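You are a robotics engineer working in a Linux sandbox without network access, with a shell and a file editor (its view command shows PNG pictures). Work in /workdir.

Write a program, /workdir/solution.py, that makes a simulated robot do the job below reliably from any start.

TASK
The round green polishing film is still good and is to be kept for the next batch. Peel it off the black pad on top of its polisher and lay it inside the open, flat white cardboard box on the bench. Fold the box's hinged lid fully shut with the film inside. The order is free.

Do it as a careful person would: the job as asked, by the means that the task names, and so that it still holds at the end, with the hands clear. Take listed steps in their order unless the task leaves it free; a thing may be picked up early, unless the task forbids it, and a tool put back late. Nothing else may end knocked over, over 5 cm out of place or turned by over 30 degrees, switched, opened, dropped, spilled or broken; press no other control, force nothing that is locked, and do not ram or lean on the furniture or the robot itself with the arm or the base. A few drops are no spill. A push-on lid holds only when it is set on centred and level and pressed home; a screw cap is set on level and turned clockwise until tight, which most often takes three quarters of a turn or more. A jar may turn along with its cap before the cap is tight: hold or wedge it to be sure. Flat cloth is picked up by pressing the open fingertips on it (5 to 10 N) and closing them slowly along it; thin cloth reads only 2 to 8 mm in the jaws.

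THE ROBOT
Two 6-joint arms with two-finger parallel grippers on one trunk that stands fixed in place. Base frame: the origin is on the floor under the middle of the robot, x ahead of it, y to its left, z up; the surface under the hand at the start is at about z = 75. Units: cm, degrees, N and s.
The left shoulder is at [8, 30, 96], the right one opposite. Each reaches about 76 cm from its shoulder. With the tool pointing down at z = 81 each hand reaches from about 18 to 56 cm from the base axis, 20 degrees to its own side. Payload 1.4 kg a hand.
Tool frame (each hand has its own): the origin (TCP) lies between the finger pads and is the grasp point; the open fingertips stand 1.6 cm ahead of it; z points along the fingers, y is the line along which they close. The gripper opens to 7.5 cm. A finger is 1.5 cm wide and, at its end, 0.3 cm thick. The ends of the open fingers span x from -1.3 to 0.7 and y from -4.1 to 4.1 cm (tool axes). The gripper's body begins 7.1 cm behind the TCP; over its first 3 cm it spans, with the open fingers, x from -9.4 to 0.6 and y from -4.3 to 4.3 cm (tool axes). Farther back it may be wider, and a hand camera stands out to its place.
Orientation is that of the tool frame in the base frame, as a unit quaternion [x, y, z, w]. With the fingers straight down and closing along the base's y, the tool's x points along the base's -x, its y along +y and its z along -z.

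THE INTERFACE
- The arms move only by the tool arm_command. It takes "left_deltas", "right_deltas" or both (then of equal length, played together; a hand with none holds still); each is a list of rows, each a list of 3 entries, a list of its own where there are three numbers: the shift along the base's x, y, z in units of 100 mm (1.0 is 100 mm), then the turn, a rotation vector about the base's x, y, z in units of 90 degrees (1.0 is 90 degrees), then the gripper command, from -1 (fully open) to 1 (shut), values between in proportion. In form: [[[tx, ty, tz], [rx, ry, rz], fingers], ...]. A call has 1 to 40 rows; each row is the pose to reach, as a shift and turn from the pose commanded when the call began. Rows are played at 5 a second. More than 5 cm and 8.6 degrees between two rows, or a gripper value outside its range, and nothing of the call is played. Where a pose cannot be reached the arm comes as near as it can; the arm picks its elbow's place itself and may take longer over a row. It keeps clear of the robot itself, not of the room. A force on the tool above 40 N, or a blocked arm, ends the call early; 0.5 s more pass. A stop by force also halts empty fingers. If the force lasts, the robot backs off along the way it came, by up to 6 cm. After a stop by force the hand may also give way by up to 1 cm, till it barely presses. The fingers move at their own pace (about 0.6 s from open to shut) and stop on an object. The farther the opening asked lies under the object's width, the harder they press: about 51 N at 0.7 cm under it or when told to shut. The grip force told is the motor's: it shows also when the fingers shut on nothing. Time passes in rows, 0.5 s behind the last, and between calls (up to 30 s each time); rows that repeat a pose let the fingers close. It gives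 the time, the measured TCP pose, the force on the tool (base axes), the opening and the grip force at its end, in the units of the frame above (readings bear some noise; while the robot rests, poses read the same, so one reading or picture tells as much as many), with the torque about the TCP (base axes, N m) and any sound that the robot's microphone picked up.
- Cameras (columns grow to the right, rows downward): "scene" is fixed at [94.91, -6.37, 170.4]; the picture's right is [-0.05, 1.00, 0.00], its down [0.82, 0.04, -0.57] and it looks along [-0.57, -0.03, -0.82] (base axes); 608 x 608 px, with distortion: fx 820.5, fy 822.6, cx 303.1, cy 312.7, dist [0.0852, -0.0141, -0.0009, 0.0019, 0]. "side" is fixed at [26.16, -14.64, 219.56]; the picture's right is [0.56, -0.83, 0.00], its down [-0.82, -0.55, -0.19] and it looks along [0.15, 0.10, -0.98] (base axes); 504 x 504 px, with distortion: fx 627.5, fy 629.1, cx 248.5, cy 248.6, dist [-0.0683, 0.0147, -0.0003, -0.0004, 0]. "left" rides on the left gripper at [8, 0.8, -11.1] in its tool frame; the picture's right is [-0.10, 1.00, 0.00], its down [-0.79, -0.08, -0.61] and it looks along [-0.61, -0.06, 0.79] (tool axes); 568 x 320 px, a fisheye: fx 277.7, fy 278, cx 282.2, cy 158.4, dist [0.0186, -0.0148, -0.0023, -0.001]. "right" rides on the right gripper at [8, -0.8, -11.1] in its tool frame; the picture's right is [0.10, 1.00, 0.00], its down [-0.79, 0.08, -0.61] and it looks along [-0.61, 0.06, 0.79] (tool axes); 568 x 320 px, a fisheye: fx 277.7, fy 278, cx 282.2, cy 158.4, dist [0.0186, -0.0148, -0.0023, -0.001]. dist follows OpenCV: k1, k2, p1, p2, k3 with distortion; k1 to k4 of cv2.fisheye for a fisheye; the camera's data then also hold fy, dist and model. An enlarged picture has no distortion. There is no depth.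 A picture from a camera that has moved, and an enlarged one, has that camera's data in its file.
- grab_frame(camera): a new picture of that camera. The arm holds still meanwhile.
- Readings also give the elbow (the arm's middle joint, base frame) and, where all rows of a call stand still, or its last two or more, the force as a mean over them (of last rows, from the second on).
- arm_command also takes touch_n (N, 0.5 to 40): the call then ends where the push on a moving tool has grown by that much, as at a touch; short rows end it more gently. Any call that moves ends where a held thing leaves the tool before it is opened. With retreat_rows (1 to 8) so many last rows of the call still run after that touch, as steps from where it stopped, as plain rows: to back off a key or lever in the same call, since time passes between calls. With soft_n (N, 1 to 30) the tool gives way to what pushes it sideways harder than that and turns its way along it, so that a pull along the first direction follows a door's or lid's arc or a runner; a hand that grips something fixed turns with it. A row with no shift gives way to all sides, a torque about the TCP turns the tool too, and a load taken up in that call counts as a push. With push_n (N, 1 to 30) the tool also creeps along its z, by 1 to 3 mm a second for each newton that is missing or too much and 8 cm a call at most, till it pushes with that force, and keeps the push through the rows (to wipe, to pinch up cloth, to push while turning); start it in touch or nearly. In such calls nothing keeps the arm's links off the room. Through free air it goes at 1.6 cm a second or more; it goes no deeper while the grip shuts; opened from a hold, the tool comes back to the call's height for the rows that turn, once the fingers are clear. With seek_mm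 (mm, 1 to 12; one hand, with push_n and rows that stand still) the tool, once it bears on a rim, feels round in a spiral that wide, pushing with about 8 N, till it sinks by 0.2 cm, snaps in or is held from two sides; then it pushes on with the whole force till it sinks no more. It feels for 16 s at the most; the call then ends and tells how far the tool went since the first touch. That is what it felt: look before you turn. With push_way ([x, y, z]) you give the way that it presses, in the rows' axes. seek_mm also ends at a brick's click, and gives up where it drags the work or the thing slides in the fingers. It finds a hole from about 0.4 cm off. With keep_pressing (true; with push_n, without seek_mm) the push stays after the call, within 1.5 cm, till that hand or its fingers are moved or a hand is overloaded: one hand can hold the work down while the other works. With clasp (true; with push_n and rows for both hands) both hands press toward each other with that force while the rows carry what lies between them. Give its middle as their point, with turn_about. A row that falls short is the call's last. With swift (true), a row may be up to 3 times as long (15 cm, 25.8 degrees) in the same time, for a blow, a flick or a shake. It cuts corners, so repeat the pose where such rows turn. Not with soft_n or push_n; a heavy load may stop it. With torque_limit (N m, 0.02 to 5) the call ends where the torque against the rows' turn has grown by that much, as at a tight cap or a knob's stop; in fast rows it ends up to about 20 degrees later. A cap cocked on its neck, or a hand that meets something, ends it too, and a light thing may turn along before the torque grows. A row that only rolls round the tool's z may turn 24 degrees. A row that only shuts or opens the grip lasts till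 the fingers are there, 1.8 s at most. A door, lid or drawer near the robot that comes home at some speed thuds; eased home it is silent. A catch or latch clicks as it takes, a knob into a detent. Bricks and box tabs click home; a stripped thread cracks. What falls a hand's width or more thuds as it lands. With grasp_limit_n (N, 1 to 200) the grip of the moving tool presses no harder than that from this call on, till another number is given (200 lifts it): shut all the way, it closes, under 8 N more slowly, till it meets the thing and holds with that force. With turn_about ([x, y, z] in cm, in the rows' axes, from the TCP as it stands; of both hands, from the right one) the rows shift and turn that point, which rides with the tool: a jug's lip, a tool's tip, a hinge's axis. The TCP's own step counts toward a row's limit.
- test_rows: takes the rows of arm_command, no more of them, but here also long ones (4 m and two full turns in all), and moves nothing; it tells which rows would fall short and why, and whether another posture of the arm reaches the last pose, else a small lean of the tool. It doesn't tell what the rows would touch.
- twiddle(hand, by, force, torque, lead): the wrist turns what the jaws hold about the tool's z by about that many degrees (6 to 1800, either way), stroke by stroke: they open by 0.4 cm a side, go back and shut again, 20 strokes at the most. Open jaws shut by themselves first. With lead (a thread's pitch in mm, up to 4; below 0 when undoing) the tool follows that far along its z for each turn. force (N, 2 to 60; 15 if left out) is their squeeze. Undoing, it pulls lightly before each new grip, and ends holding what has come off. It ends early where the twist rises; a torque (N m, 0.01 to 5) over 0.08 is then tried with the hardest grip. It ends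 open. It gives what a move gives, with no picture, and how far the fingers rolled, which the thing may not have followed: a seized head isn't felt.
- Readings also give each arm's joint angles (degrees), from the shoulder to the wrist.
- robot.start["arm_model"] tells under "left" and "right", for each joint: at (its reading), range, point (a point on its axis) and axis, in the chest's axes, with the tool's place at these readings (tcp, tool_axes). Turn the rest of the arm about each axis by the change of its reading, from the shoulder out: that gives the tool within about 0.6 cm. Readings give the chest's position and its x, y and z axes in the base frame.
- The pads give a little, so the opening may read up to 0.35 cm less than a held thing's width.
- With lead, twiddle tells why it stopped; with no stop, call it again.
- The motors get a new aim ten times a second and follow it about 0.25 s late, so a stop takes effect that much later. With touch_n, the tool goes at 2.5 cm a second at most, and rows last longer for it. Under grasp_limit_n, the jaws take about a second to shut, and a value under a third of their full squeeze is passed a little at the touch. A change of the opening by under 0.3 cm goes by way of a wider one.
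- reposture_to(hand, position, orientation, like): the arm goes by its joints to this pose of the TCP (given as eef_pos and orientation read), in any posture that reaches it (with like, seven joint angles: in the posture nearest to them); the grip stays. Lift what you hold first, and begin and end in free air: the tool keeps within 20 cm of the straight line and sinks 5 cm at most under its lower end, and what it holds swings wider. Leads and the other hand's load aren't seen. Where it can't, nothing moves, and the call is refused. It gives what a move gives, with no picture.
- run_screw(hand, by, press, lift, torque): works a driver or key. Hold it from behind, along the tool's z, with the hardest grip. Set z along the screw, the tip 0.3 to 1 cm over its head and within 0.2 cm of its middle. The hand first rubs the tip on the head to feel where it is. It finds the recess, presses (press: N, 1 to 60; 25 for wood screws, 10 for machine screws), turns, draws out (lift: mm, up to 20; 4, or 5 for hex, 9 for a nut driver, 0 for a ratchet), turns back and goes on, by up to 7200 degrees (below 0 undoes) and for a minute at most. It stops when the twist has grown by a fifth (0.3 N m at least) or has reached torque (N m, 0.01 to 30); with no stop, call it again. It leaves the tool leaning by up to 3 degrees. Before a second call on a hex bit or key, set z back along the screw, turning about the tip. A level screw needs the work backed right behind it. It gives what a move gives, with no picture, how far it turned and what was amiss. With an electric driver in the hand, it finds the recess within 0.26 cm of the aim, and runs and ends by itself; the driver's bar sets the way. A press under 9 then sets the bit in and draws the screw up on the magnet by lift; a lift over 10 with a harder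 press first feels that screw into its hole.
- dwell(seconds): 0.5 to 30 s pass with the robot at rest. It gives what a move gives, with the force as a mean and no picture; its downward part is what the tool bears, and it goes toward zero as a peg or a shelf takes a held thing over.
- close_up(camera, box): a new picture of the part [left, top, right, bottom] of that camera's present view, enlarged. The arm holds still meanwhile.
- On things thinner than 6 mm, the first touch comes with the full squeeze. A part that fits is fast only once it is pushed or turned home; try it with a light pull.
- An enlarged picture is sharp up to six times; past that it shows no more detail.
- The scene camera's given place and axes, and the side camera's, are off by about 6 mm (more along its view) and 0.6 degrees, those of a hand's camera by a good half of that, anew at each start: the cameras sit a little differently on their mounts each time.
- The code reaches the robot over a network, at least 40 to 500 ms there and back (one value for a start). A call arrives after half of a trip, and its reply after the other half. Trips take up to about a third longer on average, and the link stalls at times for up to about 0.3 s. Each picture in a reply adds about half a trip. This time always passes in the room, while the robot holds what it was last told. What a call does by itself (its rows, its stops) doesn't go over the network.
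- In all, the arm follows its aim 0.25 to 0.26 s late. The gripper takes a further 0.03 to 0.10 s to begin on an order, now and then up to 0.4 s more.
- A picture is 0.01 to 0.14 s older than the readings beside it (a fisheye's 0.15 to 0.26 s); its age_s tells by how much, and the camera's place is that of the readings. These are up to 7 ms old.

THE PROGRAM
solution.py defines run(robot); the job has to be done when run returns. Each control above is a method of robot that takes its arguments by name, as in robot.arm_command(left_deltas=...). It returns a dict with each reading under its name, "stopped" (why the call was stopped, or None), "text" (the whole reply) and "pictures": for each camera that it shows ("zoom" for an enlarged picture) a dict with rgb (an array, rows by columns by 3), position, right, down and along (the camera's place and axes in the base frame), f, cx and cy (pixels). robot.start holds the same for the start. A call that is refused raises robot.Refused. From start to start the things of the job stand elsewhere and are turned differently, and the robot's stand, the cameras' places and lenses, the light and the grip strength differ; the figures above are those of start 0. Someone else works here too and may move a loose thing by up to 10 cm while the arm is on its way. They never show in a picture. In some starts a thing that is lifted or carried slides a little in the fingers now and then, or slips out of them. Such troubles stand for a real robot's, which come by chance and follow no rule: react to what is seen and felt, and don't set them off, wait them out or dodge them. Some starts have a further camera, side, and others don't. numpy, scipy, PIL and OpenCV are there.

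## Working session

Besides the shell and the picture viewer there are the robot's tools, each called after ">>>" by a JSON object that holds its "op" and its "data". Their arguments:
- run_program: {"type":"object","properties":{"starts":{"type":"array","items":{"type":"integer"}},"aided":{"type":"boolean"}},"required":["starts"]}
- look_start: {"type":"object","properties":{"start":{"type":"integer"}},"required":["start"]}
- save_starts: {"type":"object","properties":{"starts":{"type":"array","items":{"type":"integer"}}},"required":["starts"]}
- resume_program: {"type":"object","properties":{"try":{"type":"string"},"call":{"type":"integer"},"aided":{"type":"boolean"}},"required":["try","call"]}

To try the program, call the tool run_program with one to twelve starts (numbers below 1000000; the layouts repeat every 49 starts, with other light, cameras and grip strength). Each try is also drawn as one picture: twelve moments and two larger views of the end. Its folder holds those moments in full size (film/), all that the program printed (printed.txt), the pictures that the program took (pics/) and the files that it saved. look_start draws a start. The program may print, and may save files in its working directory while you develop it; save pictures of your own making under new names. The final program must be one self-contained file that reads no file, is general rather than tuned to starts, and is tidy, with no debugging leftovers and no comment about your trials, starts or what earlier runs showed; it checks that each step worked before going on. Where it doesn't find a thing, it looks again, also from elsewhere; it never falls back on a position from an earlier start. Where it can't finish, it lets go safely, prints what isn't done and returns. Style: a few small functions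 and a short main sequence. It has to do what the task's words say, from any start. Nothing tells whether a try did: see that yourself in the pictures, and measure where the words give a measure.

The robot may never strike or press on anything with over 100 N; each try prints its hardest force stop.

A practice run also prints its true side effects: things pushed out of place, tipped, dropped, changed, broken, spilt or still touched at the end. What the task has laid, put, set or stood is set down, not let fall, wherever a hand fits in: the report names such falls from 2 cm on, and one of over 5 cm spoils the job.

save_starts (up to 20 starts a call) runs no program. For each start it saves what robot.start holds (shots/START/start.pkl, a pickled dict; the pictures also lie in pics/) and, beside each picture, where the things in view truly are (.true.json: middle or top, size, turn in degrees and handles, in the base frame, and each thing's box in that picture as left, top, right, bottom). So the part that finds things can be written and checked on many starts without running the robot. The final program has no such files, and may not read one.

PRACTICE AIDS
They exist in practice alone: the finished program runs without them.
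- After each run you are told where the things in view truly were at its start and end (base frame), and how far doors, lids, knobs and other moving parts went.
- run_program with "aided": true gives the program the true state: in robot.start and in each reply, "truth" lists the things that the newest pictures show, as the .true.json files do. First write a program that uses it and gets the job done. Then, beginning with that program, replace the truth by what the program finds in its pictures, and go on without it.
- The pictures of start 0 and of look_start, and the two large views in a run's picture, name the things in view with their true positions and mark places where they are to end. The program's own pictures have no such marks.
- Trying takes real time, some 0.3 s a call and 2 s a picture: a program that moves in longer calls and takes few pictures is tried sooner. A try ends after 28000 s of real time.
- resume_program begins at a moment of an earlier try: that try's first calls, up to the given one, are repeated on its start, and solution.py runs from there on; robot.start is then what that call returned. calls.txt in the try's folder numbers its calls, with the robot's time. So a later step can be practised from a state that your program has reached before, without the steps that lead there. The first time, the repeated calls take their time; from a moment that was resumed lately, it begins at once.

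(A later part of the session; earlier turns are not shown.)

>>> {"op": "run_program", "data": {"starts": [7043,7044,7045,7046,7047,7048,7049,7050,7051,7052,7053,7054]}}

```text
start 7043: the program ran to its end; ended at 204 s after 97 calls; force stops 0; side effects: none; picture: runs/089_start7043/film.png
truly, at the start (base frame, cm): polishing film middle [71.8, 3.1, 101.9]; lapping film box middle [42.3, 0.9, 75.7], turned 2.0 degrees; film box lid middle [41.9, 12.0, 82.3], turned to 125.0 degrees (shut 0.0, open 125.0); waste water tub middle [51.0, -28.5, 80.0], turned -90.0 degrees; bottle cap middle [56.3, 21.7, 90.2], turned -70.0 degrees; water bottle middle [56.3, 21.7, 82.8], turned -70.0 degrees; mains switch middle [53.4, 43.4, 78.5], turned to 12.0 degrees (shut -12.0, open 12.0); start key middle [55.4, 46.2, 87.0], slid to -0.0 (shut 0.0, open 0.1); masking tape roll middle [59.4, 32.3, 76.0], turned -60.0 degrees; clear key middle [55.4, 48.4, 87.0], slid to -0.0 (shut 0.0, open 0.1); short-tailed cable coil middle [37.4, 52.3, 76.1], turned -90.0 degrees; jog key middle [55.4, 50.6, 87.0], slid to -0.0 (shut 0.0, open 0.1); mode key middle [56.1, 8.7, 87.0], slid to -0.0 (shut 0.0, open 0.1); down key middle [55.4, 52.9, 87.0], slid to -0.0 (shut 0.0, open 0.1); bottle cap middle [66.0, -40.5, 90.2], turned -70.0 degrees; front right clamp lever middle [59.7, 42.4, 104.3], turned to 112.0 degrees (shut 0.0, open 115.0)
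truly, at the end (base frame, cm): polishing film middle [42.8, 0.6, 75.4]; lapping film box middle [42.5, 0.7, 75.7], turned 2.0 degrees; film box lid middle [42.5, 0.6, 76.5], turned to -0.0 degrees (shut 0.0, open 125.0); front left clamp lever middle [61.4, 13.6, 104.3], turned to 0.0 degrees (shut 0.0, open 115.0); mode key middle [56.1, 8.7, 87.0], slid to -0.0 (shut 0.0, open 0.1); up key middle [56.0, 6.5, 87.0], slid to -0.0 (shut 0.0, open 0.1); down key middle [56.0, 4.2, 87.0], slid to -0.0 (shut 0.0, open 0.1); bottle cap middle [56.3, 21.7, 90.2], turned -70.0 degrees; jog key middle [56.0, 2.0, 87.0], slid to -0.0 (shut 0.0, open 0.1); clear key middle [55.9, -0.3, 87.0], slid to -0.0 (shut 0.0, open 0.1); front right clamp lever middle [61.9, -7.9, 104.3], turned to 0.0 degrees (shut 0.0, open 115.0); start key middle [55.9, -2.5, 87.0], slid to -0.0 (shut 0.0, open 0.1); rubber polishing pad middle [71.7, 3.1, 101.6], turned -90.0 degrees; platen middle [71.8, 3.1, 100.8], turned to -0.0 degrees (shut 0.0, open 360.0); water bottle middle [56.3, 21.7, 82.8], turned -70.0 degrees; second fibre polisher middle [68.6, 2.8, 91.2], turned -91.0 degrees
truly, parts that move: film box lid turns from 0 (shut) to 125 (open) degrees: 125 at the start, -0 to 125 on the way, -0 at the end; mains switch turns from -12 (shut) to 12 (open) degrees: 12 at the start, 12 to 12 on the way, 12 at the end; start key slides from 0 (shut) to 1 (open) mm: -0 at the start, -0 to -0 on the way, -0 at the end; clear key slides from 0 (shut) to 1 (open) mm: -0 at the start, -0 to -0 on the way, -0 at the end; jog key slides from 0 (shut) to 1 (open) mm: -0 at the start, -0 to -0 on the way, -0 at the end; mode key slides from 0 (shut) to 1 (open) mm: -0 at the start, -0 to -0 on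 the way, -0 at the end; down key slides from 0 (shut) to 1 (open) mm: -0 at the start, -0 to -0 on the way, -0 at the end; front right clamp lever turns from 0 (shut) to 115 (open) degrees: 112 at the start, 0 to 112 on the way, 0 at the end
Done: the film lies in the box and the lid is shut.

start 7044: the program ran to its end; ended at 240 s after 102 calls; force stops 0; side effects: none; picture: runs/089_start7044/film.png
truly, at the start (base frame, cm): polishing film middle [71.8, 3.1, 101.9]; lapping film box middle [42.1, 8.2, 75.7], turned -171.0 degrees; film box lid middle [43.8, -2.7, 82.3], turned to 125.0 degrees (shut 0.0, open 125.0); waste water tub middle [51.0, -28.5, 80.0], turned -90.0 degrees; bottle cap middle [56.3, 21.7, 90.2], turned -70.0 degrees; water bottle middle [56.3, 21.7, 82.8], turned -70.0 degrees; start key middle [55.4, 46.2, 87.0], slid to -0.0 (shut 0.0, open 0.1); masking tape roll middle [59.4, 32.3, 76.0], turned -60.0 degrees; clear key middle [55.4, 48.4, 87.0], slid to -0.0 (shut 0.0, open 0.1); short-tailed cable coil middle [37.4, 52.3, 76.1], turned -90.0 degrees; jog key middle [55.4, 50.6, 87.0], slid to -0.0 (shut 0.0, open 0.1); mode key middle [56.1, 8.7, 87.0], slid to -0.0 (shut 0.0, open 0.1); down key middle [55.4, 52.9, 87.0], slid to -0.0 (shut 0.0, open 0.1); front right clamp lever middle [59.7, 42.4, 104.3], turned to 112.0 degrees (shut 0.0, open 115.0); up key middle [56.0, 6.5, 87.0], slid to -0.0 (shut 0.0, open 0.1); bottle cap middle [66.0, -40.5, 90.2], turned -70.0 degrees
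truly, at the end (base frame, cm): polishing film middle [42.1, 8.5, 75.4]; lapping film box middle [42.1, 8.5, 75.7], turned -172.0 degrees; film box lid middle [42.1, 8.6, 76.5], turned to -0.0 degrees (shut 0.0, open 125.0); front right clamp lever middle [61.9, -7.9, 104.3], turned to 0.0 degrees (shut 0.0, open 115.0); start key middle [55.9, -2.5, 87.0], slid to -0.0 (shut 0.0, open 0.1); clear key middle [55.9, -0.3, 87.0], slid to -0.0 (shut 0.0, open 0.1); jog key middle [56.0, 2.0, 87.0], slid to -0.0 (shut 0.0, open 0.1); down key middle [56.0, 4.2, 87.0], slid to -0.0 (shut 0.0, open 0.1); front left clamp lever middle [61.4, 13.6, 104.3], turned to 0.0 degrees (shut 0.0, open 115.0); up key middle [56.0, 6.5, 87.0], slid to -0.0 (shut 0.0, open 0.1); mode key middle [56.1, 8.7, 87.0], slid to -0.0 (shut 0.0, open 0.1); platen crank middle [71.1, 2.8, 100.0], turned to 0.0 degrees (shut 0.0, open 360.0); rubber polishing pad middle [71.8, 3.1, 101.6], turned -90.0 degrees; platen middle [71.8, 3.1, 100.8], turned to -0.0 degrees (shut 0.0, open 360.0); mains switch middle [53.9, -5.2, 78.5], turned to 12.0 degrees (shut -12.0, open 12.0); bottle cap middle [56.3, 21.7, 90.2], turned -70.0 degrees
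truly, parts that move: film box lid turns from 0 (shut) to 125 (open) degrees: 125 at the start, -0 to 125 on the way, -0 at the end; start key slides from 0 (shut) to 1 (open) mm: -0 at the start, -0 to -0 on the way, -0 at the end; clear key slides from 0 (shut) to 1 (open) mm: -0 at the start, -0 to -0 on the way, -0 at the end; jog key slides from 0 (shut) to 1 (open) mm: -0 at the start, -0 to -0 on the way, -0 at the end; mode key slides from 0 (shut) to 1 (open) mm: -0 at the start, -0 to -0 on the way, -0 at the end; down key slides from 0 (shut) to 1 (open) mm: -0 at the start, -0 to -0 on the way, -0 at the end; front right clamp lever turns from 0 (shut) to 115 (open) degrees: 112 at the start, 0 to 112 on the way, 0 at the end; up key slides from 0 (shut) to 1 (open) mm: -0 at the start, -0 to -0 on the way, -0 at the end
Done: the film lies in the box and the lid is shut.

start 7045: the program ran to its end; ended at 218 s after 99 calls; force stops 0; side effects: none; picture: runs/089_start7045/film.png
truly, at the start (base frame, cm): polishing film middle [71.8, -6.9, 101.9]; lapping film box middle [43.6, -9.5, 75.7], turned 105.0 degrees; film box lid middle [32.9, -12.3, 82.3], turned to 125.0 degrees (shut 0.0, open 125.0); waste water tub middle [51.0, -38.5, 80.0], turned -90.0 degrees; mains switch middle [53.4, 33.4, 78.5], turned to 12.0 degrees (shut -12.0, open 12.0); short-tailed cable coil middle [37.4, 42.3, 76.1], turned -90.0 degrees; mains switch middle [53.9, -15.2, 78.5], turned to 12.0 degrees (shut -12.0, open 12.0); start key middle [55.9, -12.5, 87.0], slid to -0.0 (shut 0.0, open 0.1); masking tape roll middle [59.4, 22.3, 76.0], turned -60.0 degrees; bottle cap middle [56.3, 11.7, 90.2], turned -70.0 degrees; front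 right clamp lever middle [59.7, 32.4, 104.3], turned to 112.0 degrees (shut 0.0, open 115.0); water bottle middle [56.3, 11.7, 82.8], turned -70.0 degrees; clear key middle [55.9, -10.3, 87.0], slid to -0.0 (shut 0.0, open 0.1); cable tail middle [52.1, 50.4, 77.2]; jog key middle [56.0, -8.0, 87.0], slid to -0.0 (shut 0.0, open 0.1); cable tail middle [47.1, 55.0, 77.2]
truly, at the end (base frame, cm): polishing film middle [44.2, -9.4, 75.4]; lapping film box middle [43.8, -9.4, 75.7], turned 105.0 degrees; film box lid middle [43.9, -9.4, 76.5], turned to -0.0 degrees (shut 0.0, open 125.0); front right clamp lever middle [61.9, -17.9, 104.3], turned to 0.0 degrees (shut 0.0, open 115.0); start key middle [55.9, -12.5, 87.0], slid to -0.0 (shut 0.0, open 0.1); clear key middle [55.9, -10.3, 87.0], slid to -0.0 (shut 0.0, open 0.1); jog key middle [56.0, -8.0, 87.0], slid to -0.0 (shut 0.0, open 0.1); down key middle [56.0, -5.8, 87.0], slid to -0.0 (shut 0.0, open 0.1); up key middle [56.0, -3.5, 87.0], slid to -0.0 (shut 0.0, open 0.1); mode key middle [56.1, -1.3, 87.0], slid to -0.0 (shut 0.0, open 0.1); front left clamp lever middle [61.4, 3.6, 104.3], turned to 0.0 degrees (shut 0.0, open 115.0); platen crank middle [71.1, -7.2, 100.0], turned to 0.0 degrees (shut 0.0, open 360.0); rubber polishing pad middle [71.8, -6.9, 101.6], turned -90.0 degrees; platen middle [71.8, -6.9, 100.8], turned to -0.0 degrees (shut 0.0, open 360.0); mains switch middle [53.9, -15.2, 78.5], turned to 12.0 degrees (shut -12.0, open 12.0); second fibre polisher middle [68.6, -7.2, 91.2], turned -91.0 degrees
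truly, parts that move: film box lid turns from 0 (shut) to 125 (open) degrees: 125 at the start, -0 to 125 on the way, -0 at the end; mains switch turns from -12 (shut) to 12 (open) degrees: 12 at the start, 12 to 12 on the way, 12 at the end; mains switch turns from -12 (shut) to 12 (open) degrees: 12 at the start, 12 to 12 on the way, 12 at the end; start key slides from 0 (shut) to 1 (open) mm: -0 at the start, -0 to -0 on the way, -0 at the end; front right clamp lever turns from 0 (shut) to 115 (open) degrees: 112 at the start, 0 to 112 on the way, 0 at the end; clear key slides from 0 (shut) to 1 (open) mm: -0 at the start, -0 to -0 on the way, -0 at the end; jog key slides from 0 (shut) to 1 (open) mm: -0 at the start, -0 to -0 on the way, -0 at the end; down key slides from 0 (shut) to 1 (open) mm: -0 at the start, -0 to -0 on the way, -0 at the end
Done: the film lies in the box and the lid is shut.

start 7046: the program ran to its end; ended at 211 s after 103 calls; force stops 0; side effects: none; picture: runs/089_start7046/film.png
truly, at the start (base frame, cm): polishing film middle [71.8, -6.9, 101.9]; lapping film box middle [42.5, -7.3, 75.7], turned 168.0 degrees; film box lid middle [40.2, -18.1, 82.3], turned to 125.0 degrees (shut 0.0, open 125.0); waste water tub middle [51.0, -38.5, 80.0], turned -90.0 degrees; mains switch middle [53.4, 33.4, 78.5], turned to 12.0 degrees (shut -12.0, open 12.0); short-tailed cable coil middle [37.4, 42.3, 76.1], turned -90.0 degrees; mains switch middle [53.9, -15.2, 78.5], turned to 12.0 degrees (shut -12.0, open 12.0); mode key middle [55.4, 47.4, 87.0], slid to -0.0 (shut 0.0, open 0.1); start key middle [55.9, -12.5, 87.0], slid to -0.0 (shut 0.0, open 0.1); masking tape roll middle [59.4, 22.3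, 76.0], turned -60.0 degrees; bottle cap middle [56.3, 11.7, 90.2], turned -70.0 degrees; front right clamp lever middle [59.7, 32.4, 104.3], turned to 112.0 degrees (shut 0.0, open 115.0); clear key middle [55.9, -10.3, 87.0], slid to -0.0 (shut 0.0, open 0.1); water bottle middle [56.3, 11.7, 82.8], turned -70.0 degrees; cable tail middle [52.1, 50.4, 77.2]; jog key middle [56.0, -8.0, 87.0], slid to -0.0 (shut 0.0, open 0.1)
truly, at the end (base frame, cm): polishing film middle [42.8, -7.2, 75.4]; lapping film box middle [42.8, -6.9, 75.7], turned 168.0 degrees; film box lid middle [42.8, -6.8, 76.5], turned to -0.0 degrees (shut 0.0, open 125.0); front right clamp lever middle [61.9, -17.9, 104.3], turned to 0.0 degrees (shut 0.0, open 115.0); start key middle [55.9, -12.5, 87.0], slid to -0.0 (shut 0.0, open 0.1); clear key middle [55.9, -10.3, 87.0], slid to -0.0 (shut 0.0, open 0.1); jog key middle [56.0, -8.0, 87.0], slid to -0.0 (shut 0.0, open 0.1); down key middle [56.0, -5.8, 87.0], slid to -0.0 (shut 0.0, open 0.1); up key middle [56.0, -3.5, 87.0], slid to -0.0 (shut 0.0, open 0.1); mode key middle [56.1, -1.3, 87.0], slid to -0.0 (shut 0.0, open 0.1); front left clamp lever middle [61.4, 3.6, 104.3], turned to 0.0 degrees (shut 0.0, open 115.0); platen crank middle [71.1, -7.2, 100.0], turned to 0.0 degrees (shut 0.0, open 360.0); rubber polishing pad middle [71.8, -6.9, 101.6], turned -90.0 degrees; platen middle [71.8, -6.9, 100.8], turned to -0.0 degrees (shut 0.0, open 360.0); mains switch middle [53.9, -15.2, 78.5], turned to 12.0 degrees (shut -12.0, open 12.0); second fibre polisher middle [68.6, -7.2, 91.2], turned -91.0 degrees
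truly, parts that move: film box lid turns from 0 (shut) to 125 (open) degrees: 125 at the start, -0 to 125 on the way, -0 at the end; mains switch turns from -12 (shut) to 12 (open) degrees: 12 at the start, 12 to 12 on the way, 12 at the end; mains switch turns from -12 (shut) to 12 (open) degrees: 12 at the start, 12 to 12 on the way, 12 at the end; mode key slides from 0 (shut) to 1 (open) mm: -0 at the start, -0 to -0 on the way, -0 at the end; start key slides from 0 (shut) to 1 (open) mm: -0 at the start, -0 to -0 on the way, -0 at the end; front right clamp lever turns from 0 (shut) to 115 (open) degrees: 112 at the start, 0 to 112 on the way, 0 at the end; clear key slides from 0 (shut) to 1 (open) mm: -0 at the start, -0 to -0 on the way, -0 at the end; jog key slides from 0 (shut) to 1 (open) mm: -0 at the start, -0 to -0 on the way, -0 at the end
Done: the film lies in the box and the lid is shut.

start 7047: the program ran to its end; ended at 223 s after 101 calls; force stops 0; side effects: none; picture: runs/089_start7047/film.png
truly, at the start (base frame, cm): polishing film middle [71.8, -6.9, 101.9]; lapping film box middle [41.2, 2.2, 75.7], turned 179.0 degrees; film box lid middle [41.0, -8.9, 82.3], turned to 125.0 degrees (shut 0.0, open 125.0); mains switch middle [53.4, 33.4, 78.5], turned to 12.0 degrees (shut -12.0, open 12.0); waste water tub middle [51.0, -38.5, 80.0], turned -90.0 degrees; short-tailed cable coil middle [37.4, 42.3, 76.1], turned -90.0 degrees; down key middle [55.4, 42.9, 87.0], slid to -0.0 (shut 0.0, open 0.1); up key middle [55.4, 45.1, 87.0], slid to -0.0 (shut 0.0, open 0.1); mains switch middle [53.9, -15.2, 78.5], turned to 12.0 degrees (shut -12.0, open 12.0); mode key middle [55.4, 47.4, 87.0], slid to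 -0.0 (shut 0.0, open 0.1); start key middle [55.9, -12.5, 87.0], slid to -0.0 (shut 0.0, open 0.1); masking tape roll middle [59.4, 22.3, 76.0], turned -60.0 degrees; bottle cap middle [56.3, 11.7, 90.2], turned -70.0 degrees; water bottle middle [56.3, 11.7, 82.8], turned -70.0 degrees; front right clamp lever middle [59.7, 32.4, 104.3], turned to 112.0 degrees (shut 0.0, open 115.0); clear key middle [55.9, -10.3, 87.0], slid to -0.0 (shut 0.0, open 0.1)
truly, at the end (base frame, cm): polishing film middle [41.5, 2.5, 75.5]; lapping film box middle [41.2, 2.2, 75.7], turned 179.0 degrees; film box lid middle [41.2, 2.3, 76.5], turned to -0.0 degrees (shut 0.0, open 125.0); front right clamp lever middle [61.9, -17.9, 104.3], turned to 0.0 degrees (shut 0.0, open 115.0); front left clamp lever middle [61.4, 3.6, 104.3], turned to 0.0 degrees (shut 0.0, open 115.0); jog key middle [56.0, -8.0, 87.0], slid to -0.0 (shut 0.0, open 0.1); down key middle [56.0, -5.8, 87.0], slid to -0.0 (shut 0.0, open 0.1); clear key middle [55.9, -10.3, 87.0], slid to -0.0 (shut 0.0, open 0.1); up key middle [56.0, -3.5, 87.0], slid to -0.0 (shut 0.0, open 0.1); start key middle [55.9, -12.5, 87.0], slid to -0.0 (shut 0.0, open 0.1); mode key middle [56.1, -1.3, 87.0], slid to -0.0 (shut 0.0, open 0.1); platen crank middle [71.1, -7.2, 100.0], turned to 0.0 degrees (shut 0.0, open 360.0); bottle cap middle [56.3, 11.7, 90.2], turned -70.0 degrees; rubber polishing pad middle [71.8, -6.9, 101.6], turned -90.0 degrees; platen middle [71.8, -6.9, 100.8], turned to -0.0 degrees (shut 0.0, open 360.0); mains switch middle [53.9, -15.2, 78.5], turned to 12.0 degrees (shut -12.0, open 12.0)
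truly, parts that move: film box lid turns from 0 (shut) to 125 (open) degrees: 125 at the start, -0 to 125 on the way, -0 at the end; mains switch turns from -12 (shut) to 12 (open) degrees: 12 at the start, 12 to 12 on the way, 12 at the end; down key slides from 0 (shut) to 1 (open) mm: -0 at the start, -0 to -0 on the way, -0 at the end; up key slides from 0 (shut) to 1 (open) mm: -0 at the start, -0 to -0 on the way, -0 at the end; mains switch turns from -12 (shut) to 12 (open) degrees: 12 at the start, 12 to 12 on the way, 12 at the end; mode key slides from 0 (shut) to 1 (open) mm: -0 at the start, -0 to -0 on the way, -0 at the end; start key slides from 0 (shut) to 1 (open) mm: -0 at the start, -0 to -0 on the way, -0 at the end; front right clamp lever turns from 0 (shut) to 115 (open) degrees: 112 at the start, 0 to 112 on the way, 0 at the end
Done: the film lies in the box and the lid is shut.

start 7048: the program ran to its end; ended at 200 s after 101 calls; force stops 0; side effects: none; picture: runs/089_start7048/film.png
truly, at the start (base frame, cm): polishing film middle [71.8, 3.1, 101.9]; lapping film box middle [41.8, 0.4, 75.7], turned -22.0 degrees; film box lid middle [46.0, 10.6, 82.3], turned to 125.0 degrees (shut 0.0, open 125.0); waste water tub middle [51.0, -28.5, 80.0], turned -90.0 degrees; bottle cap middle [56.3, 21.7, 90.2], turned -70.0 degrees; water bottle middle [56.3, 21.7, 82.8], turned -70.0 degrees; start key middle [55.4, 46.2, 87.0], slid to -0.0 (shut 0.0, open 0.1); masking tape roll middle [59.4, 32.3, 76.0], turned -60.0 degrees; clear key middle [55.4, 48.4, 87.0], slid to -0.0 (shut 0.0, open 0.1); short-tailed cable coil middle [37.4, 52.3, 76.1], turned -90.0 degrees; jog key middle [55.4, 50.6, 87.0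], slid to -0.0 (shut 0.0, open 0.1); mode key middle [56.1, 8.7, 87.0], slid to -0.0 (shut 0.0, open 0.1); down key middle [55.4, 52.9, 87.0], slid to -0.0 (shut 0.0, open 0.1); front right clamp lever middle [59.7, 42.4, 104.3], turned to 112.0 degrees (shut 0.0, open 115.0); bottle cap middle [66.0, -40.5, 90.2], turned -70.0 degrees; up key middle [56.0, 6.5, 87.0], slid to -0.0 (shut 0.0, open 0.1)
truly, at the end (base frame, cm): polishing film middle [42.1, 0.1, 75.4]; lapping film box middle [41.8, 0.2, 75.7], turned -22.0 degrees; film box lid middle [41.8, 0.1, 76.5], turned to -0.0 degrees (shut 0.0, open 125.0); front left clamp lever middle [61.4, 13.6, 104.3], turned to 0.0 degrees (shut 0.0, open 115.0); mode key middle [56.1, 8.7, 87.0], slid to -0.0 (shut 0.0, open 0.1); up key middle [56.0, 6.5, 87.0], slid to -0.0 (shut 0.0, open 0.1); down key middle [56.0, 4.2, 87.0], slid to -0.0 (shut 0.0, open 0.1); jog key middle [56.0, 2.0, 87.0], slid to -0.0 (shut 0.0, open 0.1); clear key middle [55.9, -0.3, 87.0], slid to -0.0 (shut 0.0, open 0.1); bottle cap middle [56.3, 21.7, 90.2], turned -70.0 degrees; front right clamp lever middle [61.9, -7.9, 104.3], turned to 0.0 degrees (shut 0.0, open 115.0); start key middle [55.9, -2.5, 87.0], slid to -0.0 (shut 0.0, open 0.1); rubber polishing pad middle [71.8, 3.1, 101.6], turned -90.0 degrees; platen middle [71.8, 3.1, 100.8], turned to -0.0 degrees (shut 0.0, open 360.0); water bottle middle [56.3, 21.7, 82.8], turned -70.0 degrees; second fibre polisher middle [68.6, 2.8, 91.2], turned -91.0 degrees
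truly, parts that move: film box lid turns from 0 (shut) to 125 (open) degrees: 125 at the start, -0 to 125 on the way, -0 at the end; start key slides from 0 (shut) to 1 (open) mm: -0 at the start, -0 to -0 on the way, -0 at the end; clear key slides from 0 (shut) to 1 (open) mm: -0 at the start, -0 to -0 on the way, -0 at the end; jog key slides from 0 (shut) to 1 (open) mm: -0 at the start, -0 to -0 on the way, -0 at the end; mode key slides from 0 (shut) to 1 (open) mm: -0 at the start, -0 to -0 on the way, -0 at the end; down key slides from 0 (shut) to 1 (open) mm: -0 at the start, -0 to -0 on the way, -0 at the end; front right clamp lever turns from 0 (shut) to 115 (open) degrees: 112 at the start, 0 to 112 on the way, 0 at the end; up key slides from 0 (shut) to 1 (open) mm: -0 at the start, -0 to -0 on the way, -0 at the end
Done: the film lies in the box and the lid is shut.

start 7049: the program ran to its end; ended at 207 s after 98 calls; force stops 0; side effects: none; picture: runs/089_start7049/film.png
truly, at the start (base frame, cm): polishing film middle [71.8, -6.9, 101.9]; lapping film box middle [42.9, -18.5, 75.7], turned 18.0 degrees; film box lid middle [39.4, -8.0, 82.3], turned to 125.0 degrees (shut 0.0, open 125.0); start key middle [55.4, 36.2, 87.0], slid to -0.0 (shut 0.0, open 0.1); waste water tub middle [51.0, -38.5, 80.0], turned -90.0 degrees; mains switch middle [53.4, 33.4, 78.5], turned to 12.0 degrees (shut -12.0, open 12.0); short-tailed cable coil middle [37.4, 42.3, 76.1], turned -90.0 degrees; clear key middle [55.4, 38.4, 87.0], slid to -0.0 (shut 0.0, open 0.1); jog key middle [55.4, 40.6, 87.0], slid to -0.0 (shut 0.0, open 0.1); down key middle [55.4, 42.9, 87.0], slid to -0.0 (shut 0.0, open 0.1); up key middle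 [55.4, 45.1, 87.0], slid to -0.0 (shut 0.0, open 0.1); mains switch middle [53.9, -15.2, 78.5], turned to 12.0 degrees (shut -12.0, open 12.0); mode key middle [55.4, 47.4, 87.0], slid to -0.0 (shut 0.0, open 0.1); start key middle [55.9, -12.5, 87.0], slid to -0.0 (shut 0.0, open 0.1); bottle cap middle [56.3, 11.7, 90.2], turned -70.0 degrees; masking tape roll middle [59.4, 22.3, 76.0], turned -60.0 degrees
truly, at the end (base frame, cm): polishing film middle [43.7, -18.4, 75.4]; lapping film box middle [43.4, -18.7, 75.7], turned 18.0 degrees; film box lid middle [43.5, -18.8, 76.5], turned to -0.0 degrees (shut 0.0, open 125.0); front right clamp lever middle [61.9, -17.9, 104.3], turned to 0.0 degrees (shut 0.0, open 115.0); start key middle [55.9, -12.5, 87.0], slid to -0.0 (shut 0.0, open 0.1); clear key middle [55.9, -10.3, 87.0], slid to -0.0 (shut 0.0, open 0.1); jog key middle [56.0, -8.0, 87.0], slid to -0.0 (shut 0.0, open 0.1); waste water tub middle [51.0, -38.5, 80.0], turned -90.0 degrees; down key middle [56.0, -5.8, 87.0], slid to -0.0 (shut 0.0, open 0.1); mains switch middle [53.9, -15.2, 78.5], turned to 12.0 degrees (shut -12.0, open 12.0); up key middle [56.0, -3.5, 87.0], slid to -0.0 (shut 0.0, open 0.1); mode key middle [56.1, -1.3, 87.0], slid to -0.0 (shut 0.0, open 0.1); platen crank middle [71.1, -7.2, 100.0], turned to 0.0 degrees (shut 0.0, open 360.0); rubber polishing pad middle [71.8, -6.9, 101.6], turned -90.0 degrees; platen middle [71.8, -6.9, 100.8], turned to -0.0 degrees (shut 0.0, open 360.0); bottle cap middle [66.0, -50.5, 90.2], turned -70.0 degrees
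truly, parts that move: film box lid turns from 0 (shut) to 125 (open) degrees: 125 at the start, -0 to 125 on the way, -0 at the end; start key slides from 0 (shut) to 1 (open) mm: -0 at the start, -0 to -0 on the way, -0 at the end; mains switch turns from -12 (shut) to 12 (open) degrees: 12 at the start, 12 to 12 on the way, 12 at the end; clear key slides from 0 (shut) to 1 (open) mm: -0 at the start, -0 to -0 on the way, -0 at the end; jog key slides from 0 (shut) to 1 (open) mm: -0 at the start, -0 to -0 on the way, -0 at the end; down key slides from 0 (shut) to 1 (open) mm: -0 at the start, -0 to -0 on the way, -0 at the end; up key slides from 0 (shut) to 1 (open) mm: -0 at the start, -0 to -0 on the way, -0 at the end; mains switch turns from -12 (shut) to 12 (open) degrees: 12 at the start, 12 to 12 on the way, 12 at the end
Done: the film lies in the box and the lid is shut.

start 7050: the program ran to its end; ended at 275 s after 121 calls; force stops 0; side effects: none; picture: runs/089_start7050/film.png
truly, at the start (base frame, cm): polishing film middle [71.8, 3.1, 101.9]; lapping film box middle [42.2, -4.1, 75.7], turned 173.0 degrees; film box lid middle [40.8, -15.1, 82.3], turned to 125.0 degrees (shut 0.0, open 125.0); waste water tub middle [51.0, -28.5, 80.0], turned -90.0 degrees; bottle cap middle [56.3, 21.7, 90.2], turned -70.0 degrees; water bottle middle [56.3, 21.7, 82.8], turned -70.0 degrees; start key middle [55.4, 46.2, 87.0], slid to -0.0 (shut 0.0, open 0.1); masking tape roll middle [59.4, 32.3, 76.0], turned -60.0 degrees; clear key middle [55.4, 48.4, 87.0], slid to -0.0 (shut 0.0, open 0.1); short-tailed cable coil middle [37.4, 52.3, 76.1], turned -90.0 degrees; jog key middle [55.4, 50.6, 87.0], slid to -0.0 (shut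 0.0, open 0.1); mode key middle [56.1, 8.7, 87.0], slid to -0.0 (shut 0.0, open 0.1); down key middle [55.4, 52.9, 87.0], slid to -0.0 (shut 0.0, open 0.1); front right clamp lever middle [59.7, 42.4, 104.3], turned to 112.0 degrees (shut 0.0, open 115.0); bottle cap middle [66.0, -40.5, 90.2], turned -70.0 degrees; up key middle [56.0, 6.5, 87.0], slid to -0.0 (shut 0.0, open 0.1)
truly, at the end (base frame, cm): polishing film middle [42.9, -3.5, 75.4]; lapping film box middle [42.7, -3.6, 75.7], turned 172.0 degrees; film box lid middle [42.7, -3.5, 76.5], turned to -0.0 degrees (shut 0.0, open 125.0); front right clamp lever middle [61.9, -7.9, 104.3], turned to 0.0 degrees (shut 0.0, open 115.0); start key middle [55.9, -2.5, 87.0], slid to -0.0 (shut 0.0, open 0.1); clear key middle [55.9, -0.3, 87.0], slid to -0.0 (shut 0.0, open 0.1); jog key middle [56.0, 2.0, 87.0], slid to -0.0 (shut 0.0, open 0.1); down key middle [56.0, 4.2, 87.0], slid to -0.0 (shut 0.0, open 0.1); up key middle [56.0, 6.5, 87.0], slid to -0.0 (shut 0.0, open 0.1); mains switch middle [53.9, -5.2, 78.5], turned to 12.0 degrees (shut -12.0, open 12.0); mode key middle [56.1, 8.7, 87.0], slid to -0.0 (shut 0.0, open 0.1); rubber polishing pad middle [71.8, 3.1, 101.6], turned -90.0 degrees; platen middle [71.8, 3.1, 100.8], turned to -0.0 degrees (shut 0.0, open 360.0); front left clamp lever middle [61.4, 13.6, 104.3], turned to 0.0 degrees (shut 0.0, open 115.0); waste water tub middle [51.0, -28.5, 80.0], turned -90.0 degrees; second fibre polisher middle [68.6, 2.8, 91.2], turned -91.0 degrees
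truly, parts that move: film box lid turns from 0 (shut) to 125 (open) degrees: 125 at the start, -0 to 125 on the way, -0 at the end; start key slides from 0 (shut) to 1 (open) mm: -0 at the start, -0 to -0 on the way, -0 at the end; clear key slides from 0 (shut) to 1 (open) mm: -0 at the start, -0 to -0 on the way, -0 at the end; jog key slides from 0 (shut) to 1 (open) mm: -0 at the start, -0 to -0 on the way, -0 at the end; mode key slides from 0 (shut) to 1 (open) mm: -0 at the start, -0 to -0 on the way, -0 at the end; down key slides from 0 (shut) to 1 (open) mm: -0 at the start, -0 to -0 on the way, -0 at the end; front right clamp lever turns from 0 (shut) to 115 (open) degrees: 112 at the start, 0 to 112 on the way, 0 at the end; up key slides from 0 (shut) to 1 (open) mm: -0 at the start, -0 to -0 on the way, -0 at the end
Done: the film lies in the box and the lid is shut.

start 7051: the program ran to its end; ended at 190 s after 95 calls; force stops 0; side effects: none; picture: runs/089_start7051/film.png
truly, at the start (base frame, cm): polishing film middle [71.8, -16.9, 101.9]; lapping film box middle [43.1, -23.3, 75.7], turned 73.0 degrees; film box lid middle [32.5, -20.1, 82.3], turned to 125.0 degrees (shut 0.0, open 125.0); short-tailed cable coil middle [37.4, 32.3, 76.1], turned -90.0 degrees; jog key middle [55.4, 30.6, 87.0], slid to -0.0 (shut 0.0, open 0.1); clear key middle [55.4, 28.4, 87.0], slid to -0.0 (shut 0.0, open 0.1); down key middle [55.4, 32.9, 87.0], slid to -0.0 (shut 0.0, open 0.1); start key middle [55.4, 26.2, 87.0], slid to -0.0 (shut 0.0, open 0.1); up key middle [55.4, 35.1, 87.0], slid to -0.0 (shut 0.0, open 0.1); mode key middle [55.4, 37.4, 87.0], slid to -0.0 (shut 0.0, open 0.1); mains switch middle [53.9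, -25.2, 78.5], turned to 12.0 degrees (shut -12.0, open 12.0); start key middle [55.9, -22.5, 87.0], slid to -0.0 (shut 0.0, open 0.1); mains switch middle [53.4, 23.4, 78.5], turned to 12.0 degrees (shut -12.0, open 12.0); clear key middle [55.9, -20.3, 87.0], slid to -0.0 (shut 0.0, open 0.1); cable tail middle [52.1, 40.4, 77.2]; cable tail middle [47.1, 45.0, 77.2]
truly, at the end (base frame, cm): polishing film middle [43.5, -23.3, 75.4]; lapping film box middle [43.6, -23.4, 75.7], turned 73.0 degrees; film box lid middle [43.7, -23.4, 76.5], turned to -0.0 degrees (shut 0.0, open 125.0); front right clamp lever middle [61.9, -27.9, 104.3], turned to 0.0 degrees (shut 0.0, open 115.0); start key middle [55.9, -22.5, 87.0], slid to -0.0 (shut 0.0, open 0.1); clear key middle [55.9, -20.3, 87.0], slid to -0.0 (shut 0.0, open 0.1); jog key middle [56.0, -18.0, 87.0], slid to -0.0 (shut 0.0, open 0.1); down key middle [56.0, -15.8, 87.0], slid to -0.0 (shut 0.0, open 0.1); up key middle [56.0, -13.5, 87.0], slid to -0.0 (shut 0.0, open 0.1); mains switch middle [53.9, -25.2, 78.5], turned to 12.0 degrees (shut -12.0, open 12.0); mode key middle [56.1, -11.3, 87.0], slid to -0.0 (shut 0.0, open 0.1); platen crank middle [71.1, -17.2, 100.0], turned to 0.0 degrees (shut 0.0, open 360.0); waste water tub middle [51.0, -48.5, 80.0], turned -90.0 degrees; front left clamp lever middle [61.4, -6.4, 104.3], turned to 0.0 degrees (shut 0.0, open 115.0); rubber polishing pad middle [71.8, -17.0, 101.6], turned -90.0 degrees; platen middle [71.8, -16.9, 100.8], turned to -0.0 degrees (shut 0.0, open 360.0)
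truly, parts that move: film box lid turns from 0 (shut) to 125 (open) degrees: 125 at the start, -0 to 125 on the way, -0 at the end; jog key slides from 0 (shut) to 1 (open) mm: -0 at the start, -0 to -0 on the way, -0 at the end; clear key slides from 0 (shut) to 1 (open) mm: -0 at the start, -0 to -0 on the way, -0 at the end; down key slides from 0 (shut) to 1 (open) mm: -0 at the start, -0 to -0 on the way, -0 at the end; start key slides from 0 (shut) to 1 (open) mm: -0 at the start, -0 to -0 on the way, -0 at the end; up key slides from 0 (shut) to 1 (open) mm: -0 at the start, -0 to -0 on the way, -0 at the end; mode key slides from 0 (shut) to 1 (open) mm: -0 at the start, -0 to -0 on the way, -0 at the end; mains switch turns from -12 (shut) to 12 (open) degrees: 12 at the start, 12 to 12 on the way, 12 at the end
Done: the film lies in the box and the lid is shut.

start 7052: the program ran to its end; ended at 196 s after 96 calls; force stops 0; side effects: none; picture: runs/089_start7052/film.png
truly, at the start (base frame, cm): polishing film middle [61.8, 3.1, 101.9]; lapping film box middle [33.0, 11.3, 75.7], turned -9.0 degrees; film box lid middle [34.8, 22.2, 82.3], turned to 125.0 degrees (shut 0.0, open 125.0); waste water tub middle [41.0, -28.5, 80.0], turned -90.0 degrees; bottle cap middle [46.3, 21.7, 90.2], turned -70.0 degrees; water bottle middle [46.3, 21.7, 82.8], turned -70.0 degrees; masking tape roll middle [49.4, 32.3, 76.0], turned -60.0 degrees; mains switch middle [43.4, 43.4, 78.5], turned to 12.0 degrees (shut -12.0, open 12.0); start key middle [45.4, 46.2, 87.0], slid to -0.0 (shut 0.0, open 0.1); clear key middle [45.4, 48.4, 87.0], slid to -0.0 (shut 0.0, open 0.1); bottle cap middle [56.0, -40.5, 90.2], turned -70.0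 degrees; water bottle middle [56.0, -40.5, 82.8], turned -70.0 degrees; jog key middle [45.4, 50.6, 87.0], slid to -0.0 (shut 0.0, open 0.1); mode key middle [46.1, 8.7, 87.0], slid to -0.0 (shut 0.0, open 0.1); front right clamp lever middle [49.7, 42.4, 104.3], turned to 112.0 degrees (shut 0.0, open 115.0); down key middle [45.4, 52.9, 87.0], slid to -0.0 (shut 0.0, open 0.1)
truly, at the end (base frame, cm): polishing film middle [33.7, 10.4, 75.4]; lapping film box middle [33.4, 10.8, 75.7], turned -10.0 degrees; film box lid middle [33.4, 10.7, 76.5], turned to -0.0 degrees (shut 0.0, open 125.0); front left clamp lever middle [51.4, 13.6, 104.3], turned to 0.0 degrees (shut 0.0, open 115.0); bottle cap middle [46.3, 21.7, 90.2], turned -70.0 degrees; mode key middle [46.1, 8.7, 87.0], slid to -0.0 (shut 0.0, open 0.1); up key middle [46.0, 6.5, 87.0], slid to -0.0 (shut 0.0, open 0.1); down key middle [46.0, 4.2, 87.0], slid to -0.0 (shut 0.0, open 0.1); water bottle middle [46.3, 21.7, 82.8], turned -70.0 degrees; jog key middle [46.0, 2.0, 87.0], slid to -0.0 (shut 0.0, open 0.1); clear key middle [45.9, -0.3, 87.0], slid to -0.0 (shut 0.0, open 0.1); front right clamp lever middle [49.7, 42.4, 104.3], turned to 112.0 degrees (shut 0.0, open 115.0); start key middle [45.9, -2.5, 87.0], slid to -0.0 (shut 0.0, open 0.1); rubber polishing pad middle [61.8, 3.1, 101.6], turned -90.0 degrees; platen middle [61.8, 3.1, 100.8], turned to -0.0 degrees (shut 0.0, open 360.0); front right clamp lever middle [51.9, -7.9, 104.3], turned to 0.0 degrees (shut 0.0, open 115.0)
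truly, parts that move: film box lid turns from 0 (shut) to 125 (open) degrees: 125 at the start, -0 to 125 on the way, -0 at the end; mains switch turns from -12 (shut) to 12 (open) degrees: 12 at the start, 12 to 12 on the way, 12 at the end; start key slides from 0 (shut) to 1 (open) mm: -0 at the start, -0 to -0 on the way, -0 at the end; clear key slides from 0 (shut) to 1 (open) mm: -0 at the start, -0 to -0 on the way, -0 at the end; jog key slides from 0 (shut) to 1 (open) mm: -0 at the start, -0 to -0 on the way, -0 at the end; mode key slides from 0 (shut) to 1 (open) mm: -0 at the start, -0 to -0 on the way, -0 at the end; front right clamp lever turns from 0 (shut) to 115 (open) degrees: 112 at the start, 0 to 112 on the way, 112 at the end; down key slides from 0 (shut) to 1 (open) mm: -0 at the start, -0 to -0 on the way, -0 at the end
Done: the film lies in the box and the lid is shut.

start 7053: the program ran to its end; ended at 262 s after 114 calls; force stops 0; side effects: none; picture: runs/089_start7053/film.png
truly, at the start (base frame, cm): polishing film middle [76.9, 31.7, 101.9]; lapping film box middle [59.3, 8.9, 75.7], turned 125.0 degrees; film box lid middle [50.1, 2.6, 82.3], turned to 125.0 degrees (shut 0.0, open 125.0); bottle cap middle [52.8, 33.9, 90.2], turned -25.0 degrees; water bottle middle [52.8, 33.9, 82.8], turned -25.0 degrees; masking tape roll middle [47.4, 43.6, 76.0], turned -15.0 degrees; mains switch middle [35.4, 47.2, 78.5], turned to 12.0 degrees (shut -12.0, open 12.0); start key middle [34.8, 50.6, 87.0], slid to -0.0 (shut 0.0, open 0.1); mode key middle [61.8, 24.6, 87.0], slid to -0.0 (shut 0.0, open 0.1); clear key middle [33.2, 52.2, 87.0], slid to -0.0 (shut 0.0, open 0.1); up key middle [63.3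, 23.0, 87.0], slid to -0.0 (shut 0.0, open 0.1); jog key middle [31.6, 53.8, 87.0], slid to -0.0 (shut 0.0, open 0.1); front right clamp lever middle [40.5, 51.0, 104.3], turned to 112.0 degrees (shut 0.0, open 115.0); down key middle [64.9, 21.4, 87.0], slid to -0.0 (shut 0.0, open 0.1); down key middle [30.1, 55.3, 87.0], slid to -0.0 (shut 0.0, open 0.1); front left clamp lever middle [62.1, 31.8, 104.3], turned to 0.0 degrees (shut 0.0, open 115.0)
truly, at the end (base frame, cm): polishing film middle [59.7, 8.8, 75.5]; lapping film box middle [59.4, 8.9, 75.7], turned 125.0 degrees; film box lid middle [59.5, 9.0, 76.5], turned to -0.0 degrees (shut 0.0, open 125.0); front left clamp lever middle [62.1, 31.8, 104.3], turned to 0.0 degrees (shut 0.0, open 115.0); bottle cap middle [52.8, 33.9, 90.2], turned -25.0 degrees; mode key middle [61.8, 24.6, 87.0], slid to -0.0 (shut 0.0, open 0.1); up key middle [63.3, 23.0, 87.0], slid to -0.0 (shut 0.0, open 0.1); down key middle [64.9, 21.4, 87.0], slid to -0.0 (shut 0.0, open 0.1); front right clamp lever middle [77.6, 17.0, 104.3], turned to 0.0 degrees (shut 0.0, open 115.0); jog key middle [66.5, 19.8, 87.0], slid to -0.0 (shut 0.0, open 0.1); rubber polishing pad middle [76.9, 31.7, 101.6], turned -45.0 degrees; clear key middle [68.0, 18.2, 87.0], slid to -0.0 (shut 0.0, open 0.1); platen middle [76.9, 31.7, 100.8], turned to -0.0 degrees (shut 0.0, open 360.0); start key middle [69.6, 16.6, 87.0], slid to -0.0 (shut 0.0, open 0.1); front right clamp lever middle [40.5, 51.0, 104.3], turned to 112.0 degrees (shut 0.0, open 115.0); water bottle middle [52.8, 33.9, 82.8], turned -25.0 degrees
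truly, parts that move: film box lid turns from 0 (shut) to 125 (open) degrees: 125 at the start, -0 to 125 on the way, -0 at the end; mains switch turns from -12 (shut) to 12 (open) degrees: 12 at the start, 12 to 12 on the way, 12 at the end; start key slides from 0 (shut) to 1 (open) mm: -0 at the start, -0 to -0 on the way, -0 at the end; mode key slides from 0 (shut) to 1 (open) mm: -0 at the start, -0 to -0 on the way, -0 at the end; clear key slides from 0 (shut) to 1 (open) mm: -0 at the start, -0 to -0 on the way, -0 at the end; up key slides from 0 (shut) to 1 (open) mm: -0 at the start, -0 to -0 on the way, -0 at the end; jog key slides from 0 (shut) to 1 (open) mm: -0 at the start, -0 to -0 on the way, -0 at the end; front right clamp lever turns from 0 (shut) to 115 (open) degrees: 112 at the start, 0 to 112 on the way, 0 at the end
Done: the film lies in the box and the lid is shut.

start 7054: the program ran to its end; ended at 211 s after 105 calls; force stops 0; side effects: none; picture: runs/089_start7054/film.png
truly, at the start (base frame, cm): polishing film middle [61.8, 3.1, 101.9]; lapping film box middle [31.9, -3.3, 75.7], turned -157.0 degrees; film box lid middle [36.2, -13.5, 82.3], turned to 125.0 degrees (shut 0.0, open 125.0); waste water tub middle [41.0, -28.5, 80.0], turned -90.0 degrees; bottle cap middle [46.3, 21.7, 90.2], turned -70.0 degrees; water bottle middle [46.3, 21.7, 82.8], turned -70.0 degrees; masking tape roll middle [49.4, 32.3, 76.0], turned -60.0 degrees; start key middle [45.4, 46.2, 87.0], slid to -0.0 (shut 0.0, open 0.1); mains switch middle [43.4, 43.4, 78.5], turned to 12.0 degrees (shut -12.0, open 12.0); clear key middle [45.4, 48.4, 87.0], slid to -0.0 (shut 0.0, open 0.1); bottle cap middle [56.0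, -40.5, 90.2], turned -70.0 degrees; water bottle middle [56.0, -40.5, 82.8], turned -70.0 degrees; jog key middle [45.4, 50.6, 87.0], slid to -0.0 (shut 0.0, open 0.1); mode key middle [46.1, 8.7, 87.0], slid to -0.0 (shut 0.0, open 0.1); down key middle [45.4, 52.9, 87.0], slid to -0.0 (shut 0.0, open 0.1); up key middle [46.0, 6.5, 87.0], slid to -0.0 (shut 0.0, open 0.1)
truly, at the end (base frame, cm): polishing film middle [32.0, -3.5, 75.4]; lapping film box middle [31.8, -3.1, 75.7], turned -158.0 degrees; film box lid middle [31.8, -3.1, 76.5], turned to -0.0 degrees (shut 0.0, open 125.0); front right clamp lever middle [51.9, -7.9, 104.3], turned to 0.0 degrees (shut 0.0, open 115.0); start key middle [45.9, -2.5, 87.0], slid to -0.0 (shut 0.0, open 0.1); clear key middle [45.9, -0.3, 87.0], slid to -0.0 (shut 0.0, open 0.1); jog key middle [46.0, 2.0, 87.0], slid to -0.0 (shut 0.0, open 0.1); down key middle [46.0, 4.2, 87.0], slid to -0.0 (shut 0.0, open 0.1); up key middle [46.0, 6.5, 87.0], slid to -0.0 (shut 0.0, open 0.1); mode key middle [46.1, 8.7, 87.0], slid to -0.0 (shut 0.0, open 0.1); front left clamp lever middle [51.4, 13.6, 104.3], turned to 0.0 degrees (shut 0.0, open 115.0); mains switch middle [43.9, -5.2, 78.5], turned to 12.0 degrees (shut -12.0, open 12.0); rubber polishing pad middle [61.8, 3.1, 101.6], turned -90.0 degrees; platen middle [61.8, 3.1, 100.8], turned to -0.0 degrees (shut 0.0, open 360.0); front right clamp lever middle [49.7, 42.4, 104.3], turned to 112.0 degrees (shut 0.0, open 115.0); bottle cap middle [46.3, 21.7, 90.2], turned -70.0 degrees
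truly, parts that move: film box lid turns from 0 (shut) to 125 (open) degrees: 125 at the start, -0 to 125 on the way, -0 at the end; start key slides from 0 (shut) to 1 (open) mm: -0 at the start, -0 to -0 on the way, -0 at the end; mains switch turns from -12 (shut) to 12 (open) degrees: 12 at the start, 12 to 12 on the way, 12 at the end; clear key slides from 0 (shut) to 1 (open) mm: -0 at the start, -0 to -0 on the way, -0 at the end; jog key slides from 0 (shut) to 1 (open) mm: -0 at the start, -0 to -0 on the way, -0 at the end; mode key slides from 0 (shut) to 1 (open) mm: -0 at the start, -0 to -0 on the way, -0 at the end; down key slides from 0 (shut) to 1 (open) mm: -0 at the start, -0 to -0 on the way, -0 at the end; up key slides from 0 (shut) to 1 (open) mm: -0 at the start, -0 to -0 on the way, -0 at the end
Done: the film lies in the box and the lid is shut.
```

```bash
cd /workdir; md5sum solution.py; ls runs/089_start7043 runs/089_start7043/film runs/089_start7052/film; for s in 7043 7050 7053; do echo "== $s"; cat runs/089_start$s/printed.txt; done
```

```text
16d2ddb16c5dacd57fe0d250747c9368  solution.py
runs/089_start7043:
calls.txt
film
film.png
pics
printed.txt
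solution.py

runs/089_start7043/film:
00_0s.png
01_17s.png
02_37s.png
03_51s.png
04_69s.png
05_82s.png
06_103s.png
07_115s.png
08_137s.png
09_157s.png
10_190s.png
11_204s.png

runs/089_start7052/film:
00_0s.png
01_16s.png
02_38s.png
03_52s.png
04_64s.png
05_75s.png
06_96s.png
07_108s.png
08_122s.png
09_146s.png
10_181s.png
11_196s.png
== 7043
Done: the film lies in the box and the lid is shut.
== 7050
Done: the film lies in the box and the lid is shut.
== 7053
Done: the film lies in the box and the lid is shut.
```

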